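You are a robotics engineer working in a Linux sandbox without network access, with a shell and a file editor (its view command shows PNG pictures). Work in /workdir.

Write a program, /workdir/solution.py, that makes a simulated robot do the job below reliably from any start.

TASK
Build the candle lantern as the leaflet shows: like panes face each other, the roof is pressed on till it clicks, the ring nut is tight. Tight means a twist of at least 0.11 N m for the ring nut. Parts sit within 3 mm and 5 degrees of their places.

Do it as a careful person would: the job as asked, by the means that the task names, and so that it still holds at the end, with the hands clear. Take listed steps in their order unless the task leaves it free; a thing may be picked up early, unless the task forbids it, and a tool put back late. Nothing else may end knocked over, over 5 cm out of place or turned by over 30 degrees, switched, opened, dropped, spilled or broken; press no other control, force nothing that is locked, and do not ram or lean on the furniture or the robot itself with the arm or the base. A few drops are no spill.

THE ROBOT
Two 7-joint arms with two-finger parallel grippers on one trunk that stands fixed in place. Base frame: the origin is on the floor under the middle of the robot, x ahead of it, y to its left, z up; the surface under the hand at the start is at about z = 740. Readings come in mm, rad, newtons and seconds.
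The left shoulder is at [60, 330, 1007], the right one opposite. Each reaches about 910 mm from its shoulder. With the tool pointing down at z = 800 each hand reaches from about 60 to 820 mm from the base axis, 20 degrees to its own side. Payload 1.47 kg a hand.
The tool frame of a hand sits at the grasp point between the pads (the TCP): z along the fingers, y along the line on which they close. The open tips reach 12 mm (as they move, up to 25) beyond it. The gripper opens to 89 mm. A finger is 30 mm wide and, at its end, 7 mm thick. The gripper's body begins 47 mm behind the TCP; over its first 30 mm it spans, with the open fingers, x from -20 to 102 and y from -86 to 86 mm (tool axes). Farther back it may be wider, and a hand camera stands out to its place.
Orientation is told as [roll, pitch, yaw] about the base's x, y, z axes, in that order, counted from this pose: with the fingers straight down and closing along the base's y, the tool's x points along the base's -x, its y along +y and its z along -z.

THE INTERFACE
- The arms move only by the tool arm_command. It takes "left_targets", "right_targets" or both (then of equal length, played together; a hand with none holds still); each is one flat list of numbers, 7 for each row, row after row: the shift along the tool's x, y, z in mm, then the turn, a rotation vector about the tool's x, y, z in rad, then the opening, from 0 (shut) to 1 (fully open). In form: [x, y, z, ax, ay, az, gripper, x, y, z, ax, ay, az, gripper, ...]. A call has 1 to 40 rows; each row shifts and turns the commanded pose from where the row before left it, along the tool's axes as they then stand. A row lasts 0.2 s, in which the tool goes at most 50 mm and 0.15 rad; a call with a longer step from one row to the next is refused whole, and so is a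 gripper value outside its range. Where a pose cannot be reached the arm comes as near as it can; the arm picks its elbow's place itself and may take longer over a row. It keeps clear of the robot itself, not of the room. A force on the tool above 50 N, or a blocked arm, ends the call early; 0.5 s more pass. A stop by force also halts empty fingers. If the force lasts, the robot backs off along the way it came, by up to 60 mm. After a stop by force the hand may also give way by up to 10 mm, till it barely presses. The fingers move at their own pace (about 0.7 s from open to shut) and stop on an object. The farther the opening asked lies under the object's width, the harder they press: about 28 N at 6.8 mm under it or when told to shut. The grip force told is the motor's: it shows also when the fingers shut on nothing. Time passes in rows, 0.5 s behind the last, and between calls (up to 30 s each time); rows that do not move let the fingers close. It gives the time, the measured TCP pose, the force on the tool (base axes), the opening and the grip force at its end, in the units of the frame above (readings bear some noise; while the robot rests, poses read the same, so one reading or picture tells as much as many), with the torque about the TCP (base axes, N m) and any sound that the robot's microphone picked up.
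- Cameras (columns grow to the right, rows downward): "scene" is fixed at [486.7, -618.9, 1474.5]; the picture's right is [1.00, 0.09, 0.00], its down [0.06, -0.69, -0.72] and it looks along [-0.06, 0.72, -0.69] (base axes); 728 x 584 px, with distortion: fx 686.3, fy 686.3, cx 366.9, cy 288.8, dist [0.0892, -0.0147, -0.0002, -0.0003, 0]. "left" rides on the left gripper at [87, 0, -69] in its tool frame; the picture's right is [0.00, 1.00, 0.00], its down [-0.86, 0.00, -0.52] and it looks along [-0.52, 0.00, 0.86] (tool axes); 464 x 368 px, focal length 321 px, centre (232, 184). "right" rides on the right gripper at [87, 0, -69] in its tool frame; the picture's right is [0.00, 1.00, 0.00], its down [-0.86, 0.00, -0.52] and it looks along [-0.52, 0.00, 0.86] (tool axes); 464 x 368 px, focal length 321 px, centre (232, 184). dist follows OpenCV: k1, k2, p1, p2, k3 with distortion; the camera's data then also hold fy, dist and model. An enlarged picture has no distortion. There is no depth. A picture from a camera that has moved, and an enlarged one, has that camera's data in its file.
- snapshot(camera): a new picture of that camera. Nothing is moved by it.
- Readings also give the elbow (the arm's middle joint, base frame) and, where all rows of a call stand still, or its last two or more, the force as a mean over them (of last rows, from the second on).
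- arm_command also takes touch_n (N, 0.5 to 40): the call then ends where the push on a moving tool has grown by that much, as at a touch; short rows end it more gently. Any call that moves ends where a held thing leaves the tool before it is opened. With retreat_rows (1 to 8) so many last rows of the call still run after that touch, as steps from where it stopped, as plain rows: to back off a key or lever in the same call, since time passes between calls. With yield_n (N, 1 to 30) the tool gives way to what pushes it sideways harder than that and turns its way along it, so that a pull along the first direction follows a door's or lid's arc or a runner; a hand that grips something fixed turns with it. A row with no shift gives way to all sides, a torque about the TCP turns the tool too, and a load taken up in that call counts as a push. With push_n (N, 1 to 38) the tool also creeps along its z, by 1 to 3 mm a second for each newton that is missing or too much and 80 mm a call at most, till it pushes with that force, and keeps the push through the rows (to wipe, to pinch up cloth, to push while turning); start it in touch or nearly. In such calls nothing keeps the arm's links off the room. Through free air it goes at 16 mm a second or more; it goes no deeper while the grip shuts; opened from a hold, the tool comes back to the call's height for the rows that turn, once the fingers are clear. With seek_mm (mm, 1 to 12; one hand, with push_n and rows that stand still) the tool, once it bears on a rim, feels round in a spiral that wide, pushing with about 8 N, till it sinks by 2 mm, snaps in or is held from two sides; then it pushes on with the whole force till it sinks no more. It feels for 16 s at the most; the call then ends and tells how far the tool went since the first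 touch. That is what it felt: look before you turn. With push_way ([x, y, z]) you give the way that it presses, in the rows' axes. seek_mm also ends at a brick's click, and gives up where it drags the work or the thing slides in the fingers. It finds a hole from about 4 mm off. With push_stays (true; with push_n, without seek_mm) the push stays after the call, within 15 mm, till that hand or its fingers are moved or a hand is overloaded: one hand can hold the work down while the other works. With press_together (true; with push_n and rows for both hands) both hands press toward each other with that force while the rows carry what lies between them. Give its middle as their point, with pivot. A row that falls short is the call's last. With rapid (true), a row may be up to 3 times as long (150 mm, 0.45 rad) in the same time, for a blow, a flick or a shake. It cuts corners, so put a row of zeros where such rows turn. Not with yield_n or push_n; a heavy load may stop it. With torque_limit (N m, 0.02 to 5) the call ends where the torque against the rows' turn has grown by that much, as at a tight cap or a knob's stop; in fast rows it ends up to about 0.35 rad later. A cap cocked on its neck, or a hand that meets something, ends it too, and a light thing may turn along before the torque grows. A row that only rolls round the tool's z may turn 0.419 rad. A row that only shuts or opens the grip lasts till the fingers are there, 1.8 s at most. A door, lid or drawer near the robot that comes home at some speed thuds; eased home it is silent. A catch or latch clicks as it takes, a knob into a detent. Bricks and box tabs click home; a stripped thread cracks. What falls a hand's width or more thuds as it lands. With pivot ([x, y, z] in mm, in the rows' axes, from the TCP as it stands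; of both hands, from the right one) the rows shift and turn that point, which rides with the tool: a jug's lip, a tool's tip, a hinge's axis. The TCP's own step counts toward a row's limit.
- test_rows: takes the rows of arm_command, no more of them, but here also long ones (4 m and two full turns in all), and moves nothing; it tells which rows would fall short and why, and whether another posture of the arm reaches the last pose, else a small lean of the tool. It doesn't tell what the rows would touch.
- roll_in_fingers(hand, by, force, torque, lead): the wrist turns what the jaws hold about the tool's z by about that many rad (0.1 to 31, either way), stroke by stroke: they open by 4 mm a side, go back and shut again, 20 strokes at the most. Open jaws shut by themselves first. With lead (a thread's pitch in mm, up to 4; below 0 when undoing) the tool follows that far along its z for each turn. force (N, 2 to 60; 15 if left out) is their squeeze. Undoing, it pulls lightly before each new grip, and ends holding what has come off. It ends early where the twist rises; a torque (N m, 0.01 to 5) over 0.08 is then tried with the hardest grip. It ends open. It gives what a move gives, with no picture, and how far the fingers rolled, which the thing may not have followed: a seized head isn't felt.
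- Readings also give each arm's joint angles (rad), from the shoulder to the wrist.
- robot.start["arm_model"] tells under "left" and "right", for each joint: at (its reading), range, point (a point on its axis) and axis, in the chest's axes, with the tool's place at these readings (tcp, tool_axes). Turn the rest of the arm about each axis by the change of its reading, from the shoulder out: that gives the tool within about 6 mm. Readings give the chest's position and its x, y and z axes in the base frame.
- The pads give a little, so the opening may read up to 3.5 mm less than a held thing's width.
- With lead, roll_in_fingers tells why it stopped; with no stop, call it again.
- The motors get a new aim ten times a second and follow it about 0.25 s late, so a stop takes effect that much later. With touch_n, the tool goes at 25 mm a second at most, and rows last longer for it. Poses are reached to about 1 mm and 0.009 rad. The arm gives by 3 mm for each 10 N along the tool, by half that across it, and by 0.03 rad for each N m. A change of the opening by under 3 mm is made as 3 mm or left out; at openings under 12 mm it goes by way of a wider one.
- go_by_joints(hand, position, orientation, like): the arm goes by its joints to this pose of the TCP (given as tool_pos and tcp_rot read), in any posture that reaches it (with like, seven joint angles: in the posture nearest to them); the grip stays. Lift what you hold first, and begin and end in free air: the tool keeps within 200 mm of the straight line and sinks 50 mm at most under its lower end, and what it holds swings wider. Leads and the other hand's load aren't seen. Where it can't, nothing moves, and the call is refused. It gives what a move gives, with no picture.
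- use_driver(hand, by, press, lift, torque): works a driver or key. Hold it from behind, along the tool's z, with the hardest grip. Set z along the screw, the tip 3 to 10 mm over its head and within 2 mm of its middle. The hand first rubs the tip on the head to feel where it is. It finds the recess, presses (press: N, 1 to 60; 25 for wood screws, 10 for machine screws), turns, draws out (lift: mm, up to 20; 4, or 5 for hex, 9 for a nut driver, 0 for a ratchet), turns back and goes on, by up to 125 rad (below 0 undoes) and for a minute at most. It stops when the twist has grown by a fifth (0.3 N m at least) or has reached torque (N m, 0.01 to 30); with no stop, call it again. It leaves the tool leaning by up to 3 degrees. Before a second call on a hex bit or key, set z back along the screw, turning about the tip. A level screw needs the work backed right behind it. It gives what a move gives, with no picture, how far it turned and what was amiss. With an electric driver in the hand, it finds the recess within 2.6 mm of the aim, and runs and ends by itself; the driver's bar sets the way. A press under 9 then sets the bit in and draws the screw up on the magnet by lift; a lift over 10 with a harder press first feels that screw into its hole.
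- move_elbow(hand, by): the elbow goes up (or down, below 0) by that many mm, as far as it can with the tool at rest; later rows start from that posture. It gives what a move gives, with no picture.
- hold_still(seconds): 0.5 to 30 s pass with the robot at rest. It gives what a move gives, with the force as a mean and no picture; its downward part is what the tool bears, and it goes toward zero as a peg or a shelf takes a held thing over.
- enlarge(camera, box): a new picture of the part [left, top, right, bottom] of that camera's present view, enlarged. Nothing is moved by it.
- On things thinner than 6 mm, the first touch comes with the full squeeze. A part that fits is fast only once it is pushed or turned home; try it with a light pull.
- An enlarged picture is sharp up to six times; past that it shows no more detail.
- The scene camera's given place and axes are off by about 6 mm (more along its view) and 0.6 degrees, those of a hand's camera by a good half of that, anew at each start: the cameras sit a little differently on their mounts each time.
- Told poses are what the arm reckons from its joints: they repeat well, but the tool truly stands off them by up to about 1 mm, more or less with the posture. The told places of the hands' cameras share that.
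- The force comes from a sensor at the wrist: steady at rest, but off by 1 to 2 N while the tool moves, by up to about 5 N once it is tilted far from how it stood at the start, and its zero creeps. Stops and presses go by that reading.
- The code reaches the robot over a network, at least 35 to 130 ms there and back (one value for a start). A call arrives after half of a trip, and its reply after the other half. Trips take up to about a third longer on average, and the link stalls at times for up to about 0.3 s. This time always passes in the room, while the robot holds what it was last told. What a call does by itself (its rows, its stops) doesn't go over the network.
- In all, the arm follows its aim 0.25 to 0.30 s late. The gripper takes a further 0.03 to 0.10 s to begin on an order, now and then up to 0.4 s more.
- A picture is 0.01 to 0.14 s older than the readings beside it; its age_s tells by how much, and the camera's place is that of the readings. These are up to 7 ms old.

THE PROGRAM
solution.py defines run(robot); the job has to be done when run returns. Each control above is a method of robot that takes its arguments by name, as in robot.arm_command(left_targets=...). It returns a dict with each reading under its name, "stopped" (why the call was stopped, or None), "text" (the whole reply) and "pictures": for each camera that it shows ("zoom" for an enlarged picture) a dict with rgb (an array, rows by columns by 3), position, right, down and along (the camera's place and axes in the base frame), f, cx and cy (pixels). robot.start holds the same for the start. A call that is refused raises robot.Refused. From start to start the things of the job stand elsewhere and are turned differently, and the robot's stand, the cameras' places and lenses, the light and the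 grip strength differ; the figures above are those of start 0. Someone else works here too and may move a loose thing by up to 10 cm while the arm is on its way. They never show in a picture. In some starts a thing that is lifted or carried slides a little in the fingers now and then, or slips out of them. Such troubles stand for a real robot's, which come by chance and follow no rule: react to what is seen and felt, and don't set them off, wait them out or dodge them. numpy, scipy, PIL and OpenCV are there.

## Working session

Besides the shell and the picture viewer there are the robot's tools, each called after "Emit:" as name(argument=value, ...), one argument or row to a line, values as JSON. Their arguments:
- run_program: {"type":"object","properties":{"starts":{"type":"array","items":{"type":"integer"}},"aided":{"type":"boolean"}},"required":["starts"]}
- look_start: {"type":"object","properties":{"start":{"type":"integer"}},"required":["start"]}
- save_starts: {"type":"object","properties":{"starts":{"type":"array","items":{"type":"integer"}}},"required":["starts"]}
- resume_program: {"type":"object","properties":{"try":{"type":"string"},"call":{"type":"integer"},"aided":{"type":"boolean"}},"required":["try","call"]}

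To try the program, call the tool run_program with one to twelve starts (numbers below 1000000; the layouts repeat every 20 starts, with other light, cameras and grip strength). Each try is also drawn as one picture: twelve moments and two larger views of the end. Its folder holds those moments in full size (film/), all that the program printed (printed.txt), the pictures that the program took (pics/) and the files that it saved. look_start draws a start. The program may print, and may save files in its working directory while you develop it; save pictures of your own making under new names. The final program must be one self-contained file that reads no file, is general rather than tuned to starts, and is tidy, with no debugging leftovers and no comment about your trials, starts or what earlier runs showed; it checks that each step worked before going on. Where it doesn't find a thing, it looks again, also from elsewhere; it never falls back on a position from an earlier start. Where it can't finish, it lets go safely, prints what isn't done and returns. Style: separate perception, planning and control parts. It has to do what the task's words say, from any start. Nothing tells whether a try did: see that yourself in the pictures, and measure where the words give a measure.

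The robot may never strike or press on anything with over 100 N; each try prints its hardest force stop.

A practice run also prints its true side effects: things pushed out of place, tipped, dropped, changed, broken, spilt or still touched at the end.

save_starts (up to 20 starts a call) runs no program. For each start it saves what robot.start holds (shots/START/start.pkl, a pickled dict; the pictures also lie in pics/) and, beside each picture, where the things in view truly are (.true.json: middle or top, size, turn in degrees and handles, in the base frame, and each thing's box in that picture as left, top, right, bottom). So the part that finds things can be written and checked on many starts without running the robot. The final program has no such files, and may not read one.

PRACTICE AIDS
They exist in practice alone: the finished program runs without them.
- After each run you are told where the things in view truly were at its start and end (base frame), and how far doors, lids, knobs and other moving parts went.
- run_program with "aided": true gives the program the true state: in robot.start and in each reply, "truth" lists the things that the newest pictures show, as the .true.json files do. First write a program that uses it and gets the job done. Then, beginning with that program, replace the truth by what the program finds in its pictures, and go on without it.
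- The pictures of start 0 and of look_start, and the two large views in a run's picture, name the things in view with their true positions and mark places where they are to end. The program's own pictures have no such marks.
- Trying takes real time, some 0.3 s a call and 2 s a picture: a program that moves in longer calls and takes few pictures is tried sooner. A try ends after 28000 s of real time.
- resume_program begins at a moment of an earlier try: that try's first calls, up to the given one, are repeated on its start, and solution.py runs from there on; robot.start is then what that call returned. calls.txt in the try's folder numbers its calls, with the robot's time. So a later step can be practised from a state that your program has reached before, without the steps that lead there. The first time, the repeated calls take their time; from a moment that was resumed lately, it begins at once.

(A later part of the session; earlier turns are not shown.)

Emit:
run_program(
  starts=[1000,1002,1003,1005,1008,1009,1011,1012,1014,1016,1018,1019],
  aided=true,
)

```text
start 1000: the program ran to its end; ended at 621 s after 360 calls; force stops 0; side effects: none; picture: runs/045_start1000/film.png
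truly, at the start (base frame, mm): lantern frame middle [506.0, 11.0, 794.0], turned 123.0 degrees; votive cup middle [387.0, 95.0, 754.0], turned -173.0 degrees; votive candle middle [357.0, 21.0, 767.0], turned 155.0 degrees; orange glass pane middle [474.0, 288.0, 792.0], turned 0.0 degrees; green glass pane middle [474.0, 184.0, 792.0], turned 0.0 degrees; orange glass pane middle [474.0, 236.0, 792.0], turned 0.0 degrees; green glass pane middle [474.0, 132.0, 792.0], turned 0.0 degrees; copper cowl middle [334.0, -99.0, 746.0], turned 159.0 degrees; lantern roof middle [455.0, -146.0, 778.0], turned 173.0 degrees; ring nut middle [303.0, -190.0, 748.0], turned -139.0 degrees
truly, at the end (base frame, mm): lantern frame middle [507.0, 11.0, 794.0], turned 122.0 degrees; votive cup middle [507.0, 11.0, 760.0], turned 158.0 degrees; votive candle middle [507.0, 10.0, 776.0], turned 156.0 degrees; orange glass pane middle [531.0, -29.0, 798.0], turned -148.0 degrees; green glass pane middle [468.0, -14.0, 798.0], turned 122.0 degrees; green glass pane middle [546.0, 34.0, 798.0], turned 122.0 degrees; copper cowl middle [507.0, 11.0, 902.0], turned 131.0 degrees; lantern roof middle [507.0, 11.0, 878.0], turned 122.0 degrees; ring nut middle [507.0, 11.0, 930.0], turned -103.0 degrees
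[354] The ring nut is tightened to 0.23 N m.
[360] The lantern is built.

start 1002: the program ran to its end; ended at 1110 s after 712 calls; force stops 0; side effects: none; picture: runs/045_start1002/film.png
truly, at the start (base frame, mm): lantern frame middle [617.0, 29.0, 794.0], turned -112.0 degrees; votive cup middle [522.0, 407.0, 754.0], turned 24.0 degrees; votive candle middle [332.0, 17.0, 767.0], turned -139.0 degrees; orange glass pane middle [524.0, 338.0, 792.0], turned 0.0 degrees; green glass pane middle [524.0, 234.0, 792.0], turned 0.0 degrees; orange glass pane middle [524.0, 286.0, 792.0], turned 0.0 degrees; green glass pane middle [524.0, 182.0, 792.0], turned 0.0 degrees; copper cowl middle [495.0, 66.0, 746.0], turned 170.0 degrees; lantern roof middle [483.0, -179.0, 778.0], turned -61.0 degrees; ring nut middle [417.0, 91.0, 748.0], turned 53.0 degrees
truly, at the end (base frame, mm): lantern frame middle [621.0, 19.0, 794.0], turned -126.0 degrees; orange glass pane middle [584.0, 46.0, 798.0], turned -126.0 degrees; green glass pane middle [648.0, 56.0, 798.0], turned 144.0 degrees; copper cowl middle [621.0, 20.0, 902.0], turned -121.0 degrees; lantern roof middle [621.0, 19.0, 878.0], turned -36.0 degrees; ring nut middle [621.0, 19.0, 930.0], turned -104.0 degrees
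[37] Looking again, as the fingers closed to 30.7 mm, not on the cup.
[547] Looking again, as the part slipped out of the fingers.
[579] Looking again, as the nut is not found.
[611] Looking again, as the nut is not found.
[643] Looking again, as the nut is not found.
[675] Looking again, as the nut is not found.
[707] Stopped, as the nut is not found.
[712] Not done: nut.

start 1003: the program ran to its end; ended at 738 s after 416 calls; force stops 0; side effects: none; picture: runs/045_start1003/film.png
truly, at the start (base frame, mm): lantern frame middle [574.0, -32.0, 794.0], turned 168.0 degrees; votive cup middle [610.0, 171.0, 754.0], turned 102.0 degrees; votive candle middle [395.0, -165.0, 767.0], turned -73.0 degrees; orange glass pane middle [524.0, 238.0, 792.0], turned 0.0 degrees; green glass pane middle [524.0, 134.0, 792.0], turned 0.0 degrees; orange glass pane middle [524.0, 186.0, 792.0], turned 0.0 degrees; green glass pane middle [524.0, 82.0, 792.0], turned 0.0 degrees; copper cowl middle [487.0, -214.0, 746.0], turned 100.0 degrees; lantern roof middle [404.0, -10.0, 778.0], turned 112.0 degrees; ring nut middle [498.0, -322.0, 748.0], turned -113.0 degrees; leaflet middle [809.0, 47.0, 873.0], turned -74.0 degrees
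truly, at the end (base frame, mm): lantern frame middle [575.0, -32.0, 794.0], turned 166.0 degrees; votive candle middle [575.0, -32.0, 776.0], turned -43.0 degrees; orange glass pane middle [531.0, -20.0, 798.0], turned 76.0 degrees; green glass pane middle [586.0, 12.0, 798.0], turned -14.0 degrees; orange glass pane middle [620.0, -44.0, 798.0], turned 76.0 degrees; copper cowl middle [575.0, -31.0, 902.0], turned 55.0 degrees; lantern roof middle [575.0, -32.0, 878.0], turned 76.0 degrees; ring nut middle [575.0, -32.0, 930.0], turned -105.0 degrees
[183] Looking again, as the roof is not seen where it was.
[410] The ring nut is tightened to 0.23 N m.
[416] The lantern is built.

start 1005: the program ran to its end; ended at 622 s after 359 calls; force stops 0; side effects: none; picture: runs/045_start1005/film.png
truly, at the start (base frame, mm): lantern frame middle [362.0, 71.0, 794.0], turned -99.0 degrees; votive cup middle [564.0, 456.0, 754.0], turned -9.0 degrees; votive candle middle [576.0, 268.0, 767.0], turned 41.0 degrees; orange glass pane middle [474.0, 338.0, 792.0], turned 0.0 degrees; green glass pane middle [474.0, 234.0, 792.0], turned 0.0 degrees; orange glass pane middle [474.0, 286.0, 792.0], turned 0.0 degrees; green glass pane middle [474.0, 182.0, 792.0], turned 0.0 degrees; copper cowl middle [453.0, -72.0, 746.0], turned 117.0 degrees; lantern roof middle [323.0, -94.0, 778.0], turned -13.0 degrees; ring nut middle [588.0, 89.0, 748.0], turned -139.0 degrees
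truly, at the end (base frame, mm): lantern frame middle [362.0, 69.0, 794.0], turned -103.0 degrees; votive cup middle [362.0, 68.0, 760.0], turned -113.0 degrees; votive candle middle [362.0, 68.0, 776.0], turned -153.0 degrees; orange glass pane middle [351.0, 23.0, 798.0], turned 167.0 degrees; green glass pane middle [407.0, 58.0, 798.0], turned 76.0 degrees; copper cowl middle [362.0, 69.0, 902.0], turned 119.0 degrees; lantern roof middle [362.0, 69.0, 878.0], turned -13.0 degrees; ring nut middle [362.0, 69.0, 930.0], turned -114.0 degrees
[353] The ring nut is tightened to 0.25 N m.
[359] The lantern is built.

start 1008: the program ran to its end; ended at 952 s after 603 calls; force stops 0; side effects: none; picture: runs/045_start1008/film.png
truly, at the start (base frame, mm): lantern frame middle [542.0, 101.0, 794.0], turned -91.0 degrees; votive cup middle [407.0, 362.0, 754.0], turned 127.0 degrees; votive candle middle [415.0, 237.0, 767.0], turned -164.0 degrees; orange glass pane middle [524.0, 388.0, 792.0], turned 0.0 degrees; green glass pane middle [524.0, 284.0, 792.0], turned 0.0 degrees; orange glass pane middle [524.0, 336.0, 792.0], turned 0.0 degrees; green glass pane middle [524.0, 232.0, 792.0], turned 0.0 degrees; copper cowl middle [377.0, 105.0, 746.0], turned -73.0 degrees; lantern roof middle [607.0, -67.0, 778.0], turned 60.0 degrees; ring nut middle [413.0, -41.0, 748.0], turned -61.0 degrees; leaflet middle [807.0, 29.0, 873.0], turned -91.0 degrees
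truly, at the end (base frame, mm): lantern frame middle [546.0, 97.0, 794.0], turned 154.0 degrees; green glass pane middle [505.0, 117.0, 798.0], turned 64.0 degrees; copper cowl middle [546.0, 96.0, 902.0], turned -131.0 degrees; lantern roof middle [546.0, 97.0, 878.0], turned -26.0 degrees; ring nut middle [546.0, 97.0, 933.0], turned 20.0 degrees
[348] Looking again, as the fingers did not close on the nut's ring.
[394] Looking again, as the lantern is not seen where it was.
[444] Looking again, as the lantern is not seen where it was.
[494] Looking again, as the lantern is not seen where it was.
[544] Looking again, as the lantern is not seen where it was.
[594] Stopped, as the lantern is not seen where it was.
[603] Not done: nut.

start 1009: the program ran to its end; ended at 899 s after 613 calls; force stops 0; side effects: none; picture: runs/045_start1009/film.png
truly, at the start (base frame, mm): lantern frame middle [471.0, 151.0, 794.0], turned 1.0 degrees; votive cup middle [477.0, 431.0, 754.0], turned 22.0 degrees; votive candle middle [428.0, 302.0, 767.0], turned 120.0 degrees; orange glass pane middle [524.0, 388.0, 792.0], turned 0.0 degrees; green glass pane middle [524.0, 284.0, 792.0], turned 0.0 degrees; orange glass pane middle [524.0, 336.0, 792.0], turned 0.0 degrees; green glass pane middle [524.0, 232.0, 792.0], turned 0.0 degrees; copper cowl middle [354.0, -12.0, 746.0], turned 155.0 degrees; lantern roof middle [516.0, -39.0, 778.0], turned -9.0 degrees; ring nut middle [493.0, -219.0, 748.0], turned -179.0 degrees; leaflet middle [813.0, 32.0, 873.0], turned -106.0 degrees
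truly, at the end (base frame, mm): lantern frame middle [470.0, 137.0, 806.0], turned -34.0 degrees; orange glass pane middle [431.0, 161.0, 810.0], turned -124.0 degrees; green glass pane middle [444.0, 98.0, 799.0], turned 146.0 degrees; green glass pane middle [494.0, 172.0, 822.0], turned -34.0 degrees; copper cowl middle [454.0, 114.0, 910.0], turned -167.0 degrees; lantern roof middle [458.0, 119.0, 887.0], turned -34.0 degrees; ring nut middle [451.0, 108.0, 939.0], turned 74.0 degrees
[431] Looking again, as the fingers did not close on the nut's ring.
[477] Looking again, as the lantern is not seen where it was.
[512] Looking again, as the nut is not found.
[544] Looking again, as the nut is not found.
[576] Looking again, as the nut is not found.
[608] Stopped, as the nut is not found.
[613] Not done: nut.

start 1011: the program ran to its end; ended at 729 s after 447 calls; force stops 0; side effects: none; picture: runs/045_start1011/film.png
truly, at the start (base frame, mm): lantern frame middle [479.0, -18.0, 794.0], turned 4.0 degrees; votive cup middle [338.0, 53.0, 754.0], turned -171.0 degrees; votive candle middle [381.0, 283.0, 767.0], turned -122.0 degrees; orange glass pane middle [424.0, 238.0, 792.0], turned 0.0 degrees; green glass pane middle [424.0, 134.0, 792.0], turned 0.0 degrees; orange glass pane middle [424.0, 186.0, 792.0], turned 0.0 degrees; green glass pane middle [424.0, 82.0, 792.0], turned 0.0 degrees; copper cowl middle [359.0, -173.0, 746.0], turned -139.0 degrees; lantern roof middle [405.0, -414.0, 778.0], turned -113.0 degrees; leaflet middle [708.0, 61.0, 873.0], turned -107.0 degrees
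truly, at the end (base frame, mm): lantern frame middle [478.0, -14.0, 794.0], turned -5.0 degrees; votive cup middle [478.0, -13.0, 760.0], turned 164.0 degrees; votive candle middle [478.0, -14.0, 776.0], turned 142.0 degrees; green glass pane middle [524.0, -18.0, 798.0], turned 85.0 degrees; copper cowl middle [477.0, -13.0, 902.0], turned 171.0 degrees; lantern roof middle [478.0, -14.0, 878.0], turned -5.0 degrees; ring nut middle [478.0, -14.0, 930.0], turned 144.0 degrees
[42] Looking again, as the part slipped out of the fingers.
[441] The ring nut is tightened to 0.23 N m.
[447] The lantern is built.

start 1012: the program ran to its end; ended at 389 s after 267 calls; force stops 0; side effects: none; picture: runs/045_start1012/film.png
truly, at the start (base frame, mm): lantern frame middle [626.0, 151.0, 794.0], turned -94.0 degrees; votive cup middle [694.0, 304.0, 754.0], turned 153.0 degrees; votive candle middle [403.0, 310.0, 767.0], turned -60.0 degrees; orange glass pane middle [574.0, 388.0, 792.0], turned 0.0 degrees; green glass pane middle [574.0, 284.0, 792.0], turned 0.0 degrees; orange glass pane middle [574.0, 336.0, 792.0], turned 0.0 degrees; green glass pane middle [574.0, 232.0, 792.0], turned 0.0 degrees; copper cowl middle [403.0, -65.0, 746.0], turned 15.0 degrees; lantern roof middle [693.0, -106.0, 778.0], turned 24.0 degrees; ring nut middle [491.0, -83.0, 748.0], turned -99.0 degrees
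truly, at the end (base frame, mm): lantern frame middle [626.0, 151.0, 794.0], turned -94.0 degrees; votive cup middle [661.0, 244.0, 754.0], turned 154.0 degrees; votive candle middle [403.0, 310.0, 767.0], turned -60.0 degrees; orange glass pane middle [574.0, 388.0, 792.0], turned 0.0 degrees; green glass pane middle [574.0, 284.0, 792.0], turned 0.0 degrees; orange glass pane middle [574.0, 336.0, 792.0], turned 0.0 degrees; green glass pane middle [574.0, 232.0, 792.0], turned 0.0 degrees; copper cowl middle [403.0, -65.0, 746.0], turned 15.0 degrees; lantern roof middle [693.0, -106.0, 778.0], turned 24.0 degrees; ring nut middle [491.0, -83.0, 748.0], turned -99.0 degrees
[51] Looking again, as the fingers closed to 30.7 mm, not on the cup.
[93] Looking again, as the fingers met something on their way to the cup.
[135] Looking again, as the fingers met something on their way to the cup.
[177] Looking again, as the fingers met something on their way to the cup.
[219] Looking again, as the fingers met something on their way to the cup.
[261] Stopped, as the fingers met something on their way to the cup.
[267] Not done: cup, candle, orange pane, orange pane, green pane, green pane, roof, cowl, nut.

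start 1014: the program ran to its end; ended at 723 s after 396 calls; force stops 0; side effects: none; picture: runs/045_start1014/film.png
truly, at the start (base frame, mm): lantern frame middle [461.0, 28.0, 794.0], turned 4.0 degrees; votive cup middle [364.0, 188.0, 754.0], turned 60.0 degrees; votive candle middle [600.0, 131.0, 767.0], turned -82.0 degrees; orange glass pane middle [474.0, 338.0, 792.0], turned 0.0 degrees; green glass pane middle [474.0, 234.0, 792.0], turned 0.0 degrees; orange glass pane middle [474.0, 286.0, 792.0], turned 0.0 degrees; green glass pane middle [474.0, 182.0, 792.0], turned 0.0 degrees; copper cowl middle [343.0, -5.0, 746.0], turned -122.0 degrees; lantern roof middle [400.0, -184.0, 778.0], turned 131.0 degrees; ring nut middle [542.0, -88.0, 748.0], turned 81.0 degrees; leaflet middle [776.0, -41.0, 873.0], turned -93.0 degrees
truly, at the end (base frame, mm): lantern frame middle [462.0, 28.0, 794.0], turned 2.0 degrees; orange glass pane middle [461.0, 74.0, 798.0], turned -178.0 degrees; green glass pane middle [417.0, 26.0, 798.0], turned 92.0 degrees; copper cowl middle [462.0, 28.0, 902.0], turned -120.0 degrees; lantern roof middle [462.0, 28.0, 878.0], turned -178.0 degrees; ring nut middle [462.0, 28.0, 930.0], turned -106.0 degrees
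[390] The ring nut is tightened to 0.26 N m.
[396] The lantern is built.

start 1016: the program ran to its end; ended at 670 s after 395 calls; force stops 0; side effects: none; picture: runs/045_start1016/film.png
truly, at the start (base frame, mm): lantern frame middle [553.0, -12.0, 794.0], turned -70.0 degrees; votive cup middle [407.0, -162.0, 754.0], turned 113.0 degrees; votive candle middle [394.0, 140.0, 767.0], turned -56.0 degrees; orange glass pane middle [474.0, 238.0, 792.0], turned 0.0 degrees; green glass pane middle [474.0, 134.0, 792.0], turned 0.0 degrees; orange glass pane middle [474.0, 186.0, 792.0], turned 0.0 degrees; green glass pane middle [474.0, 82.0, 792.0], turned 0.0 degrees; copper cowl middle [358.0, 50.0, 746.0], turned 21.0 degrees; lantern roof middle [559.0, -230.0, 778.0], turned 108.0 degrees; ring nut middle [313.0, -261.0, 748.0], turned -34.0 degrees
truly, at the end (base frame, mm): lantern frame middle [554.0, -11.0, 794.0], turned -74.0 degrees; votive cup middle [554.0, -11.0, 760.0], turned 174.0 degrees; votive candle middle [555.0, -11.0, 776.0], turned -40.0 degrees; orange glass pane middle [511.0, -24.0, 798.0], turned 106.0 degrees; green glass pane middle [567.0, -55.0, 798.0], turned 16.0 degrees; orange glass pane middle [599.0, 2.0, 798.0], turned 106.0 degrees; green glass pane middle [542.0, 33.0, 798.0], turned 16.0 degrees; copper cowl middle [555.0, -11.0, 902.0], turned -39.0 degrees; lantern roof middle [554.0, -11.0, 878.0], turned 106.0 degrees; ring nut middle [554.0, -11.0, 930.0], turned 149.0 degrees
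[101] Looking again, as the part slipped out of the fingers.
[389] The ring nut is tightened to 0.22 N m.
[395] The lantern is built.

start 1018: the program ran to its end; ended at 736 s after 426 calls; force stops 0; side effects: none; picture: runs/045_start1018/film.png
truly, at the start (base frame, mm): lantern frame middle [387.0, -58.0, 794.0], turned -179.0 degrees; votive cup middle [298.0, 114.0, 754.0], turned 80.0 degrees; votive candle middle [321.0, 334.0, 767.0], turned 130.0 degrees; orange glass pane middle [424.0, 288.0, 792.0], turned 0.0 degrees; green glass pane middle [424.0, 184.0, 792.0], turned 0.0 degrees; orange glass pane middle [424.0, 236.0, 792.0], turned 0.0 degrees; green glass pane middle [424.0, 132.0, 792.0], turned 0.0 degrees; copper cowl middle [300.0, -170.0, 746.0], turned 57.0 degrees; lantern roof middle [495.0, -295.0, 778.0], turned 66.0 degrees; ring nut middle [471.0, 59.0, 748.0], turned -126.0 degrees; leaflet middle [693.0, -68.0, 873.0], turned -87.0 degrees
truly, at the end (base frame, mm): lantern frame middle [385.0, -58.0, 794.0], turned -179.0 degrees; green glass pane middle [339.0, -58.0, 798.0], turned 91.0 degrees; orange glass pane middle [385.0, -12.0, 798.0], turned 1.0 degrees; copper cowl middle [386.0, -58.0, 902.0], turned 148.0 degrees; lantern roof middle [385.0, -58.0, 878.0], turned 91.0 degrees; ring nut middle [385.0, -58.0, 930.0], turned 145.0 degrees
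[214] Looking again, as the fingers closed to 13.3 mm, not on the nut.
[420] The ring nut is tightened to 0.24 N m.
[426] The lantern is built.

start 1019: the program ran to its end; ended at 683 s after 411 calls; force stops 0; side effects: none; picture: runs/045_start1019/film.png
truly, at the start (base frame, mm): lantern frame middle [437.0, -159.0, 794.0], turned 177.0 degrees; votive cup middle [415.0, 339.0, 754.0], turned -48.0 degrees; votive candle middle [237.0, 16.0, 767.0], turned -1.0 degrees; orange glass pane middle [424.0, 238.0, 792.0], turned 0.0 degrees; green glass pane middle [424.0, 134.0, 792.0], turned 0.0 degrees; orange glass pane middle [424.0, 186.0, 792.0], turned 0.0 degrees; green glass pane middle [424.0, 82.0, 792.0], turned 0.0 degrees; copper cowl middle [415.0, -8.0, 746.0], turned -158.0 degrees; lantern roof middle [300.0, -317.0, 778.0], turned 89.0 degrees; ring nut middle [330.0, -166.0, 748.0], turned -109.0 degrees; leaflet middle [703.0, 46.0, 873.0], turned -85.0 degrees
truly, at the end (base frame, mm): lantern frame middle [437.0, -158.0, 794.0], turned 176.0 degrees; orange glass pane middle [439.0, -111.0, 798.0], turned -4.0 degrees; orange glass pane middle [434.0, -204.0, 798.0], turned -3.0 degrees; green glass pane middle [391.0, -155.0, 798.0], turned -94.0 degrees; copper cowl middle [436.0, -157.0, 902.0], turned 165.0 degrees; lantern roof middle [437.0, -158.0, 878.0], turned 176.0 degrees; ring nut middle [437.0, -158.0, 930.0], turned 141.0 degrees
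[60] Looking again, as the fingers closed to 24.8 mm, not on the candle.
[405] The ring nut is tightened to 0.24 N m.
[411] The lantern is built.
```

```bash
cd /workdir && cat dev/lg.py; python3 dev/lg.py 045_start1012 20 95 | cut -c1-260
```

```text
import sys,re
# lg.py run [from [to]] : compact log
t=open(f'runs/{sys.argv[1]}/log.txt').read().split('\n'); a=int(sys.argv[2]) if len(sys.argv)>2 else 0; b=int(sys.argv[3]) if len(sys.argv)>3 else 9999
only=len(sys.argv)>4; n=0
for l in t:
    m=re.match(r'(\d+) ',l)
    if m: n=int(m.group(1))
    if not a<=n<=b or l.startswith(("left","right","chest","heard")): continue
    if m and re.search(r' (enlarge|snapshot) |every row is in',l): continue
    if m and only and 'STOP' not in l and 'heard' not in l: continue
    l=l.replace('arm_command','').replace('np.float64','').replace('np.int64','').replace("; the commanded pose is now the measured one","").replace('measure_','').replace('      # ','# ')
    l=re.sub(r"'stopped in row[^}]*",'',l); l=re.sub(r' +',' ',l).replace(', ',' ').replace('-0.0 ','0 ').replace('0.0 ','0 ')
    print(l[:230])
21 20.3 go_by_joints Lx0 [339.6 460.1 1020.0] [-0.002 0.251 0.7] F[0.2 -0.1 0.0] T[0.03 0.02 -0.02] w88.9/0 q[-0.1 -0.3 0 -2.8]
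22 21.9 go_by_joints Rx0 [370.3 -329.8 1120.7] [-0.005 0.26 -0.218] F[-0.3 0.3 0.0] T[-0.06 -0.02 0.01] w36.4/0 q[0.4 -0.4 0 -2.8]
23 23.2 Rx2 [370.6 -329.9 1119.6] [-0.004 0.26 -0.218] F[-0.4 -0.1 0.0] T[0 -0.04 0.01] w14.3/0 q[0.4 -0.4 0 -2.8]
25 24.8 go_by_joints Rx0 [369.7 -129.4 1119.8] [-0.002 0.265 0.003] F[-0.3 0.2 0.0] T[-0.04 -0.03 0.01] w14.3/0.1 q[0.9 -0.3 0.1 -2.6]
26 26.5 Rx2 [369.8 -130 1120.4] [0.002 0.258 0.004] F[-0.1 0.4 0.0] T[-0.06 0.01 0.02] w88.9/0 q[0.9 -0.3 0.1 -2.6]
28 30.5 go_by_joints Rx0 [341.2 -459.8 1019.8] [-0.002 0.253 -0.701] F[-0.5 0.3 0.2] T[-0.07 -0.07 0.0] w88.9/0.1 q[-0.1 -0.3 0 -2.8]
29 31.8 go_by_joints Lx0 [329.5 429.8 1100.4] [0 0.099 0.599] F[0.5 -0.5 -0.7] T[0.08 0.05 -0.04] w88.9/0.1 q[0.2 -0.4 -0.2 -2.6]
31 33.9 go_by_joints Lx0 [480.4 229.4 1099.7] [0.003 0.201 -0.002] F[-0.3 -0.2 -0.2] T[0.03 -0.04 -0.02] w88.9/0.1 q[-0.2 0.4 0 -2.9]
33 36.4 go_by_joints Lx0 [290 120.2 1080.4] [0.002 0.3 -0.297] F[-0.3 -0.1 0.0] T[0.03 -0.05 -0.02] w88.9/0.1 q[1.1 -0.3 0 -2.7]
35 38.7 go_by_joints Lx0 [340 460.7 1020.0] [-0.002 0.251 0.702] F[0.2 -0.5 -0.4] T[0.07 0.03 -0.02] w88.9/0.1 q[-0.1 -0.3 0 -2.8]
36 40.1 go_by_joints Rx0 [330.5 -429.4 1100.2] [0.004 0.101 -0.6] F[-0.1 0.2 0.0] T[-0.04 -0.01 0.01] w88.9/0.1 q[0.2 -0.4 -0.2 -2.6]
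38 42.2 go_by_joints Rx0 [480.3 -229.3 1100.2] [0.002 0.202 -0.002] F[-0.4 0.4 0.0] T[-0.07 -0.04 0.02] w88.9/0.1 q[-0.1 0.3 0 -2.9]
40 44.7 go_by_joints Rx0 [290.7 -119.8 1080.3] [0 0.297 0.302] F[-0.5 0 -0.1] T[0 -0.03 0.02] w88.9/0.1 q[1.1 -0.3 0 -2.7]
# fit lantern_in_place dark q0.92 n483 d[ 0.58 0.03 -0.16] r[ 0. 0. -0.87] at[625.61 149.84 739.84] yaw-4.3
# SURVEY [625. 150. 794.] True True [('cup' 692 303 754) ('candle' 402 309 767) ('roof' 693 -107 768) ('cowl' 403 -66 746) ('nut_' 490 -84 748) ('green pane' 574 231 792) ('green pane' 574 283 792) ('orange pane' 574 335 792) ('or
# ===== cup cpu 5
42 50 go_by_joints Rx0 [340.5 -460.2 1020.1] [0 0.253 -0.703] F[-0.2 0.2 -0.1] T[-0.06 -0.01 0.01] w88.9/0 q[-0.1 -0.3 0 -2.8]
# PLAN cup left>left wound 2.7/1.8 room 22/23
46 53.9 go_by_joints Lx0 [692.4 303.1 878.3] [0 0.002 2.616] F[-0.1 -0.4 -0.2] T[0.07 -0.02 -0.02] w88.9/0.1 q[0 0 0 -0.5]
47 54.9 Lx2 [692.4 303.1 852.8] [0 0.002 2.616] F[0 -0.4 0.0] T[0.08 -0.01 -0.02] w57.7/0.2 q[0 0 0 -0.5]
# fit thing brass q0.98 n177 d[ 0.45 -0.45 1.09] r[-0. -0. -0.] at[694.83 302.33 741.09] yaw-0.0
# fit thing brass q0.98 n177 d[ 2.54 -0.95 1.07] r[-0. -0. -0.] at[694.82 302.33 741.07] yaw-0.0
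49 56.1 Lx2 [694.5 302.2 854.2] [-0.002 0.002 2.616] F[0 -0.4 0.1] T[0.06 -0.01 -0.03] w57.7/0.1 q[0 0 0 -0.5]
50 60.2 {'touch_n': 5.0} Lx17 [694.7 302.1 774.3] [0 0.002 2.616] F[0.1 -0.2 -0.1] T[0.05 0.01 -0.02] w57.7/0 q[0 0 0 -0.5]
51 61.4 Lx2 [694.8 302.1 774.5] [-0.002 0.002 2.616] F[0 -0.2 -0.3] T[0.04 -0.01 -0.01] w30.7/0 q[0 0 0 -0.5]
# PRINT Looking again as the fingers closed to 30.7 mm not on the cup.
52 62.5 Lx2 [694.8 302.1 774.6] [-0.002 0.002 2.616] F[0 -0.3 -0.3] T[0.05 -0.01 -0.02] w30.7/0.1 q[0 0 0 -0.5]
53 64.3 Rx2 [340.7 -459.8 1020.2] [-0.002 0.251 -0.7] F[-0.3 0.7 0.4] T[-0.14 -0.06 0.02] w88.9/0 q[-0.1 -0.3 0 -2.8]
54 65.6 Lx2 [694.8 302.1 774.5] [0 0.002 2.616] F[0 -0.3 -0.4] T[0.06 -0.02 -0.02] w45.5/0 q[0 0 0 -0.5]
55 67.0 Lx4 [694.4 301.9 824.4] [0 0.002 2.616] F[-0.2 -0.5 -0.6] T[0.07 -0.04 -0.01] w45.5/0.1 q[0 0 0 -0.5]
56 68.5 Lx4 [695.1 302.4 889.3] [-0.002 0.002 2.616] F[0 -0.3 -0.2] T[0.06 0 -0.02] w45.5/0 q[0 0 0 -0.5]
57 72.0 go_by_joints Lx0 [339.6 460.2 1019.9] [0 0.244 0.7] F[0.2 -0.1 -0.6] T[0.01 0.03 -0.03] w45.5/0 q[-0.1 -0.3 0 -2.8]
58 73.5 go_by_joints Lx0 [370.6 329.7 1120.4] [0.003 0.257 0.22] F[0.1 0 -0.3] T[0.01 0.04 -0.02] w45.5/0 q[0.4 -0.4 0 -2.8]
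59 74.9 Lx2 [370.6 329.8 1120.2] [0.004 0.258 0.22] F[0.2 0 -0.3] T[0.01 0.04 -0.03] w13.5/0.1 q[0.4 -0.4 0 -2.8]
61 77.2 go_by_joints Lx0 [370.1 130.5 1119.2] [-0.002 0.26 0.001] F[0 0 -0.5] T[0.02 0.01 -0.03] w13.5/0 q[0.9 -0.3 0.1 -2.6]
62 79.7 Lx2 [370.6 129.7 1120.6] [-0.002 0.26 0.001] F[-0.2 0.2 -0.3] T[-0.01 -0.02 -0.01] w88.4/0 q[0.9 -0.3 0.1 -2.6]
64 81.9 go_by_joints Lx0 [339.7 460.1 1019.5] [0 0.253 0.7] F[0.1 -0.4 -0.1] T[0.05 0.01 -0.04] w88.4/0 q[-0.1 -0.3 0 -2.8]
65 83.4 go_by_joints Rx0 [369.9 -329.2 1120.2] [-0.004 0.26 -0.214] F[-0.3 0.8 0.1] T[-0.11 -0.03 0.03] w88.9/0.1 q[0.4 -0.4 0 -2.8]
66 85.1 Rx2 [370.2 -330 1120.3] [0.003 0.258 -0.218] F[-0.1 0.4 -0.2] T[-0.08 0 0.02] w13.5/0 q[0.4 -0.4 0 -2.8]
68 87.3 go_by_joints Rx0 [370.2 -131.6 1119.8] [0.003 0.262 0.002] F[-0.2 0.4 0.0] T[-0.07 -0.01 0.03] w13.5/0.1 q[0.8 -0.3 0.1 -2.6]
69 89.7 Rx2 [369.6 -128.5 1120.4] [-0.005 0.26 0.0] F[-0.3 0.2 0.0] T[-0.04 -0.02 0.01] w88.4/0.1 q[0.9 -0.3 0.1 -2.6]
# fit lantern_in_place dark q0.92 n267 d[ 0.67 -0.27 -0.26] r[ 0. 0. -0.61] at[625.7 149.54 739.74] yaw-4.1
71 93.0 go_by_joints Rx0 [340 -460.6 1020.0] [0.003 0.251 -0.703] F[-0.5 0.2 0.1] T[-0.05 -0.07 -0.02] w88.4/0 q[-0.1 -0.3 0 -2.8]
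72 94.3 go_by_joints Lx0 [330.2 429.8 1100.4] [-0.002 0.1 0.599] F[0 -0.6 -0.3] T[0.09 0 -0.02] w88.4/0.1 q[0.2 -0.4 -0.2 -2.6]
74 97.0 go_by_joints Lx0 [479.5 231.0 1100.7] [0 0.197 -0.002] F[0.1 -0.5 -0.5] T[0.09 0.02 -0.03] w88.4/0.1 q[-0.1 0.3 0 -2.9]
76 99.5 go_by_joints Lx0 [289.5 120.6 1080.1] [0 0.3 -0.3] F[0 0 -0.3] T[0.02 0.01 -0.02] w88.4/0.1 q[1.1 -0.3 0 -2.7]
78 101.9 go_by_joints Lx0 [339.2 461.2 1019.9] [0 0.251 0.698] F[0.2 -0.5 -0.6] T[0.06 0.03 -0.03] w88.4/0 q[-0.1 -0.3 0 -2.8]
79 103.2 go_by_joints Rx0 [329.9 -429.8 1099.8] [0 0.096 -0.602] F[-0.3 0.2 -0.1] T[-0.03 -0.03 0.0] w88.4/0 q[0.2 -0.4 -0.2 -2.6]
81 105.3 go_by_joints Rx0 [480.1 -230.1 1099.7] [0 0.202 0.002] F[-0.4 0.3 -0.3] T[-0.05 -0.05 0.02] w88.4/0.1 q[-0.1 0.3 0 -2.9]
83 107.8 go_by_joints Rx0 [290.2 -120.3 1079.9] [0 0.295 0.297] F[-0.4 0.2 0.0] T[-0.03 -0.04 0.03] w88.4/0 q[1.1 -0.3 0 -2.7]
# fit lantern_in_place dark q0.91 n478 d[0.47 0.01 0.12] r[ 0. 0. -0.89] at[625.49 149.82 740.12] yaw-4.3
# SURVEY [625. 150. 794.] True True [('cup' 662 241 754) ('candle' 402 309 767) ('roof' 694 -106 768) ('cowl' 403 -66 746) ('nut_' 490 -84 748) ('green pane' 574 231 792) ('green pane' 574 283 792) ('orange pane' 574 335 792) ('or
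# ===== cup cpu 9
85 112.7 go_by_joints Rx0 [340.1 -460.6 1019.7] [0.002 0.248 -0.698] F[-0.5 0.1 0.1] T[-0.03 -0.09 0.0] w88.4/0.1 q[-0.1 -0.3 0 -2.8]
# PLAN cup left>left wound 2.8/1.8 room 0/23
89 119.2 go_by_joints Lx0 [661.8 241.3 878.1] [0.002 0.002 1.571] F[0.3 -0.1 -0.7] T[0.03 0.02 -0.02] w88.4/0 q[0.1 0 0 -1.4]
90 121.1 Lx2 [661.5 241.2 853.6] [0.002 0.002 1.571] F[0.2 -0.4 -0.4] T[0.07 0.02 -0.02] w54.3/0.2 q[0.1 0 0 -1.4]
# fit thing brass q0.98 n126 d[ 0.05 -0.63 1.09] r[-0. 0. -0.] at[661.61 242.36 741.09] yaw-0.0
# fit thing brass q0.98 n126 d[-0.15 1.47 1.08] r[-0. 0. -0.] at[661.61 242.37 741.08] yaw-0.0
92 122.3 Lx2 [661.4 242.2 854.6] [0.002 0.002 1.571] F[0.2 -0.5 -0.5] T[0.08 0.02 -0.02] w54.3/0 q[0.1 0 0 -1.4]
93 126.4 {'touch_n': 5.0} Lx16 [662.6 242.1 781.1] [0.002 0.002 1.571] F[1.9 -0.2 0.1] T[0.05 0.04 -0.01] w54.3/0.1 q[0.1 0 0 -1.4] STOP stopped in row 16 (left hand): touch
# PRINT Looking again as the fingers met something on their way to the cup.
94 127.4 Lx2 [662.5 242.1 781.2] [0.002 0.002 1.571] F[2.1 0.1 0.0] T[0.04 0.03 -0.02] w54.3/0 q[0.1 0 0 -1.4]
95 128.5 Rx2 [340.2 -460.1 1019.5] [0 0.248 -0.697] F[-0.5 0.2 0.2] T[-0.06 -0.09 0.0] w88.4/0.1 q[-0.1 -0.3 0 -2.8]
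```

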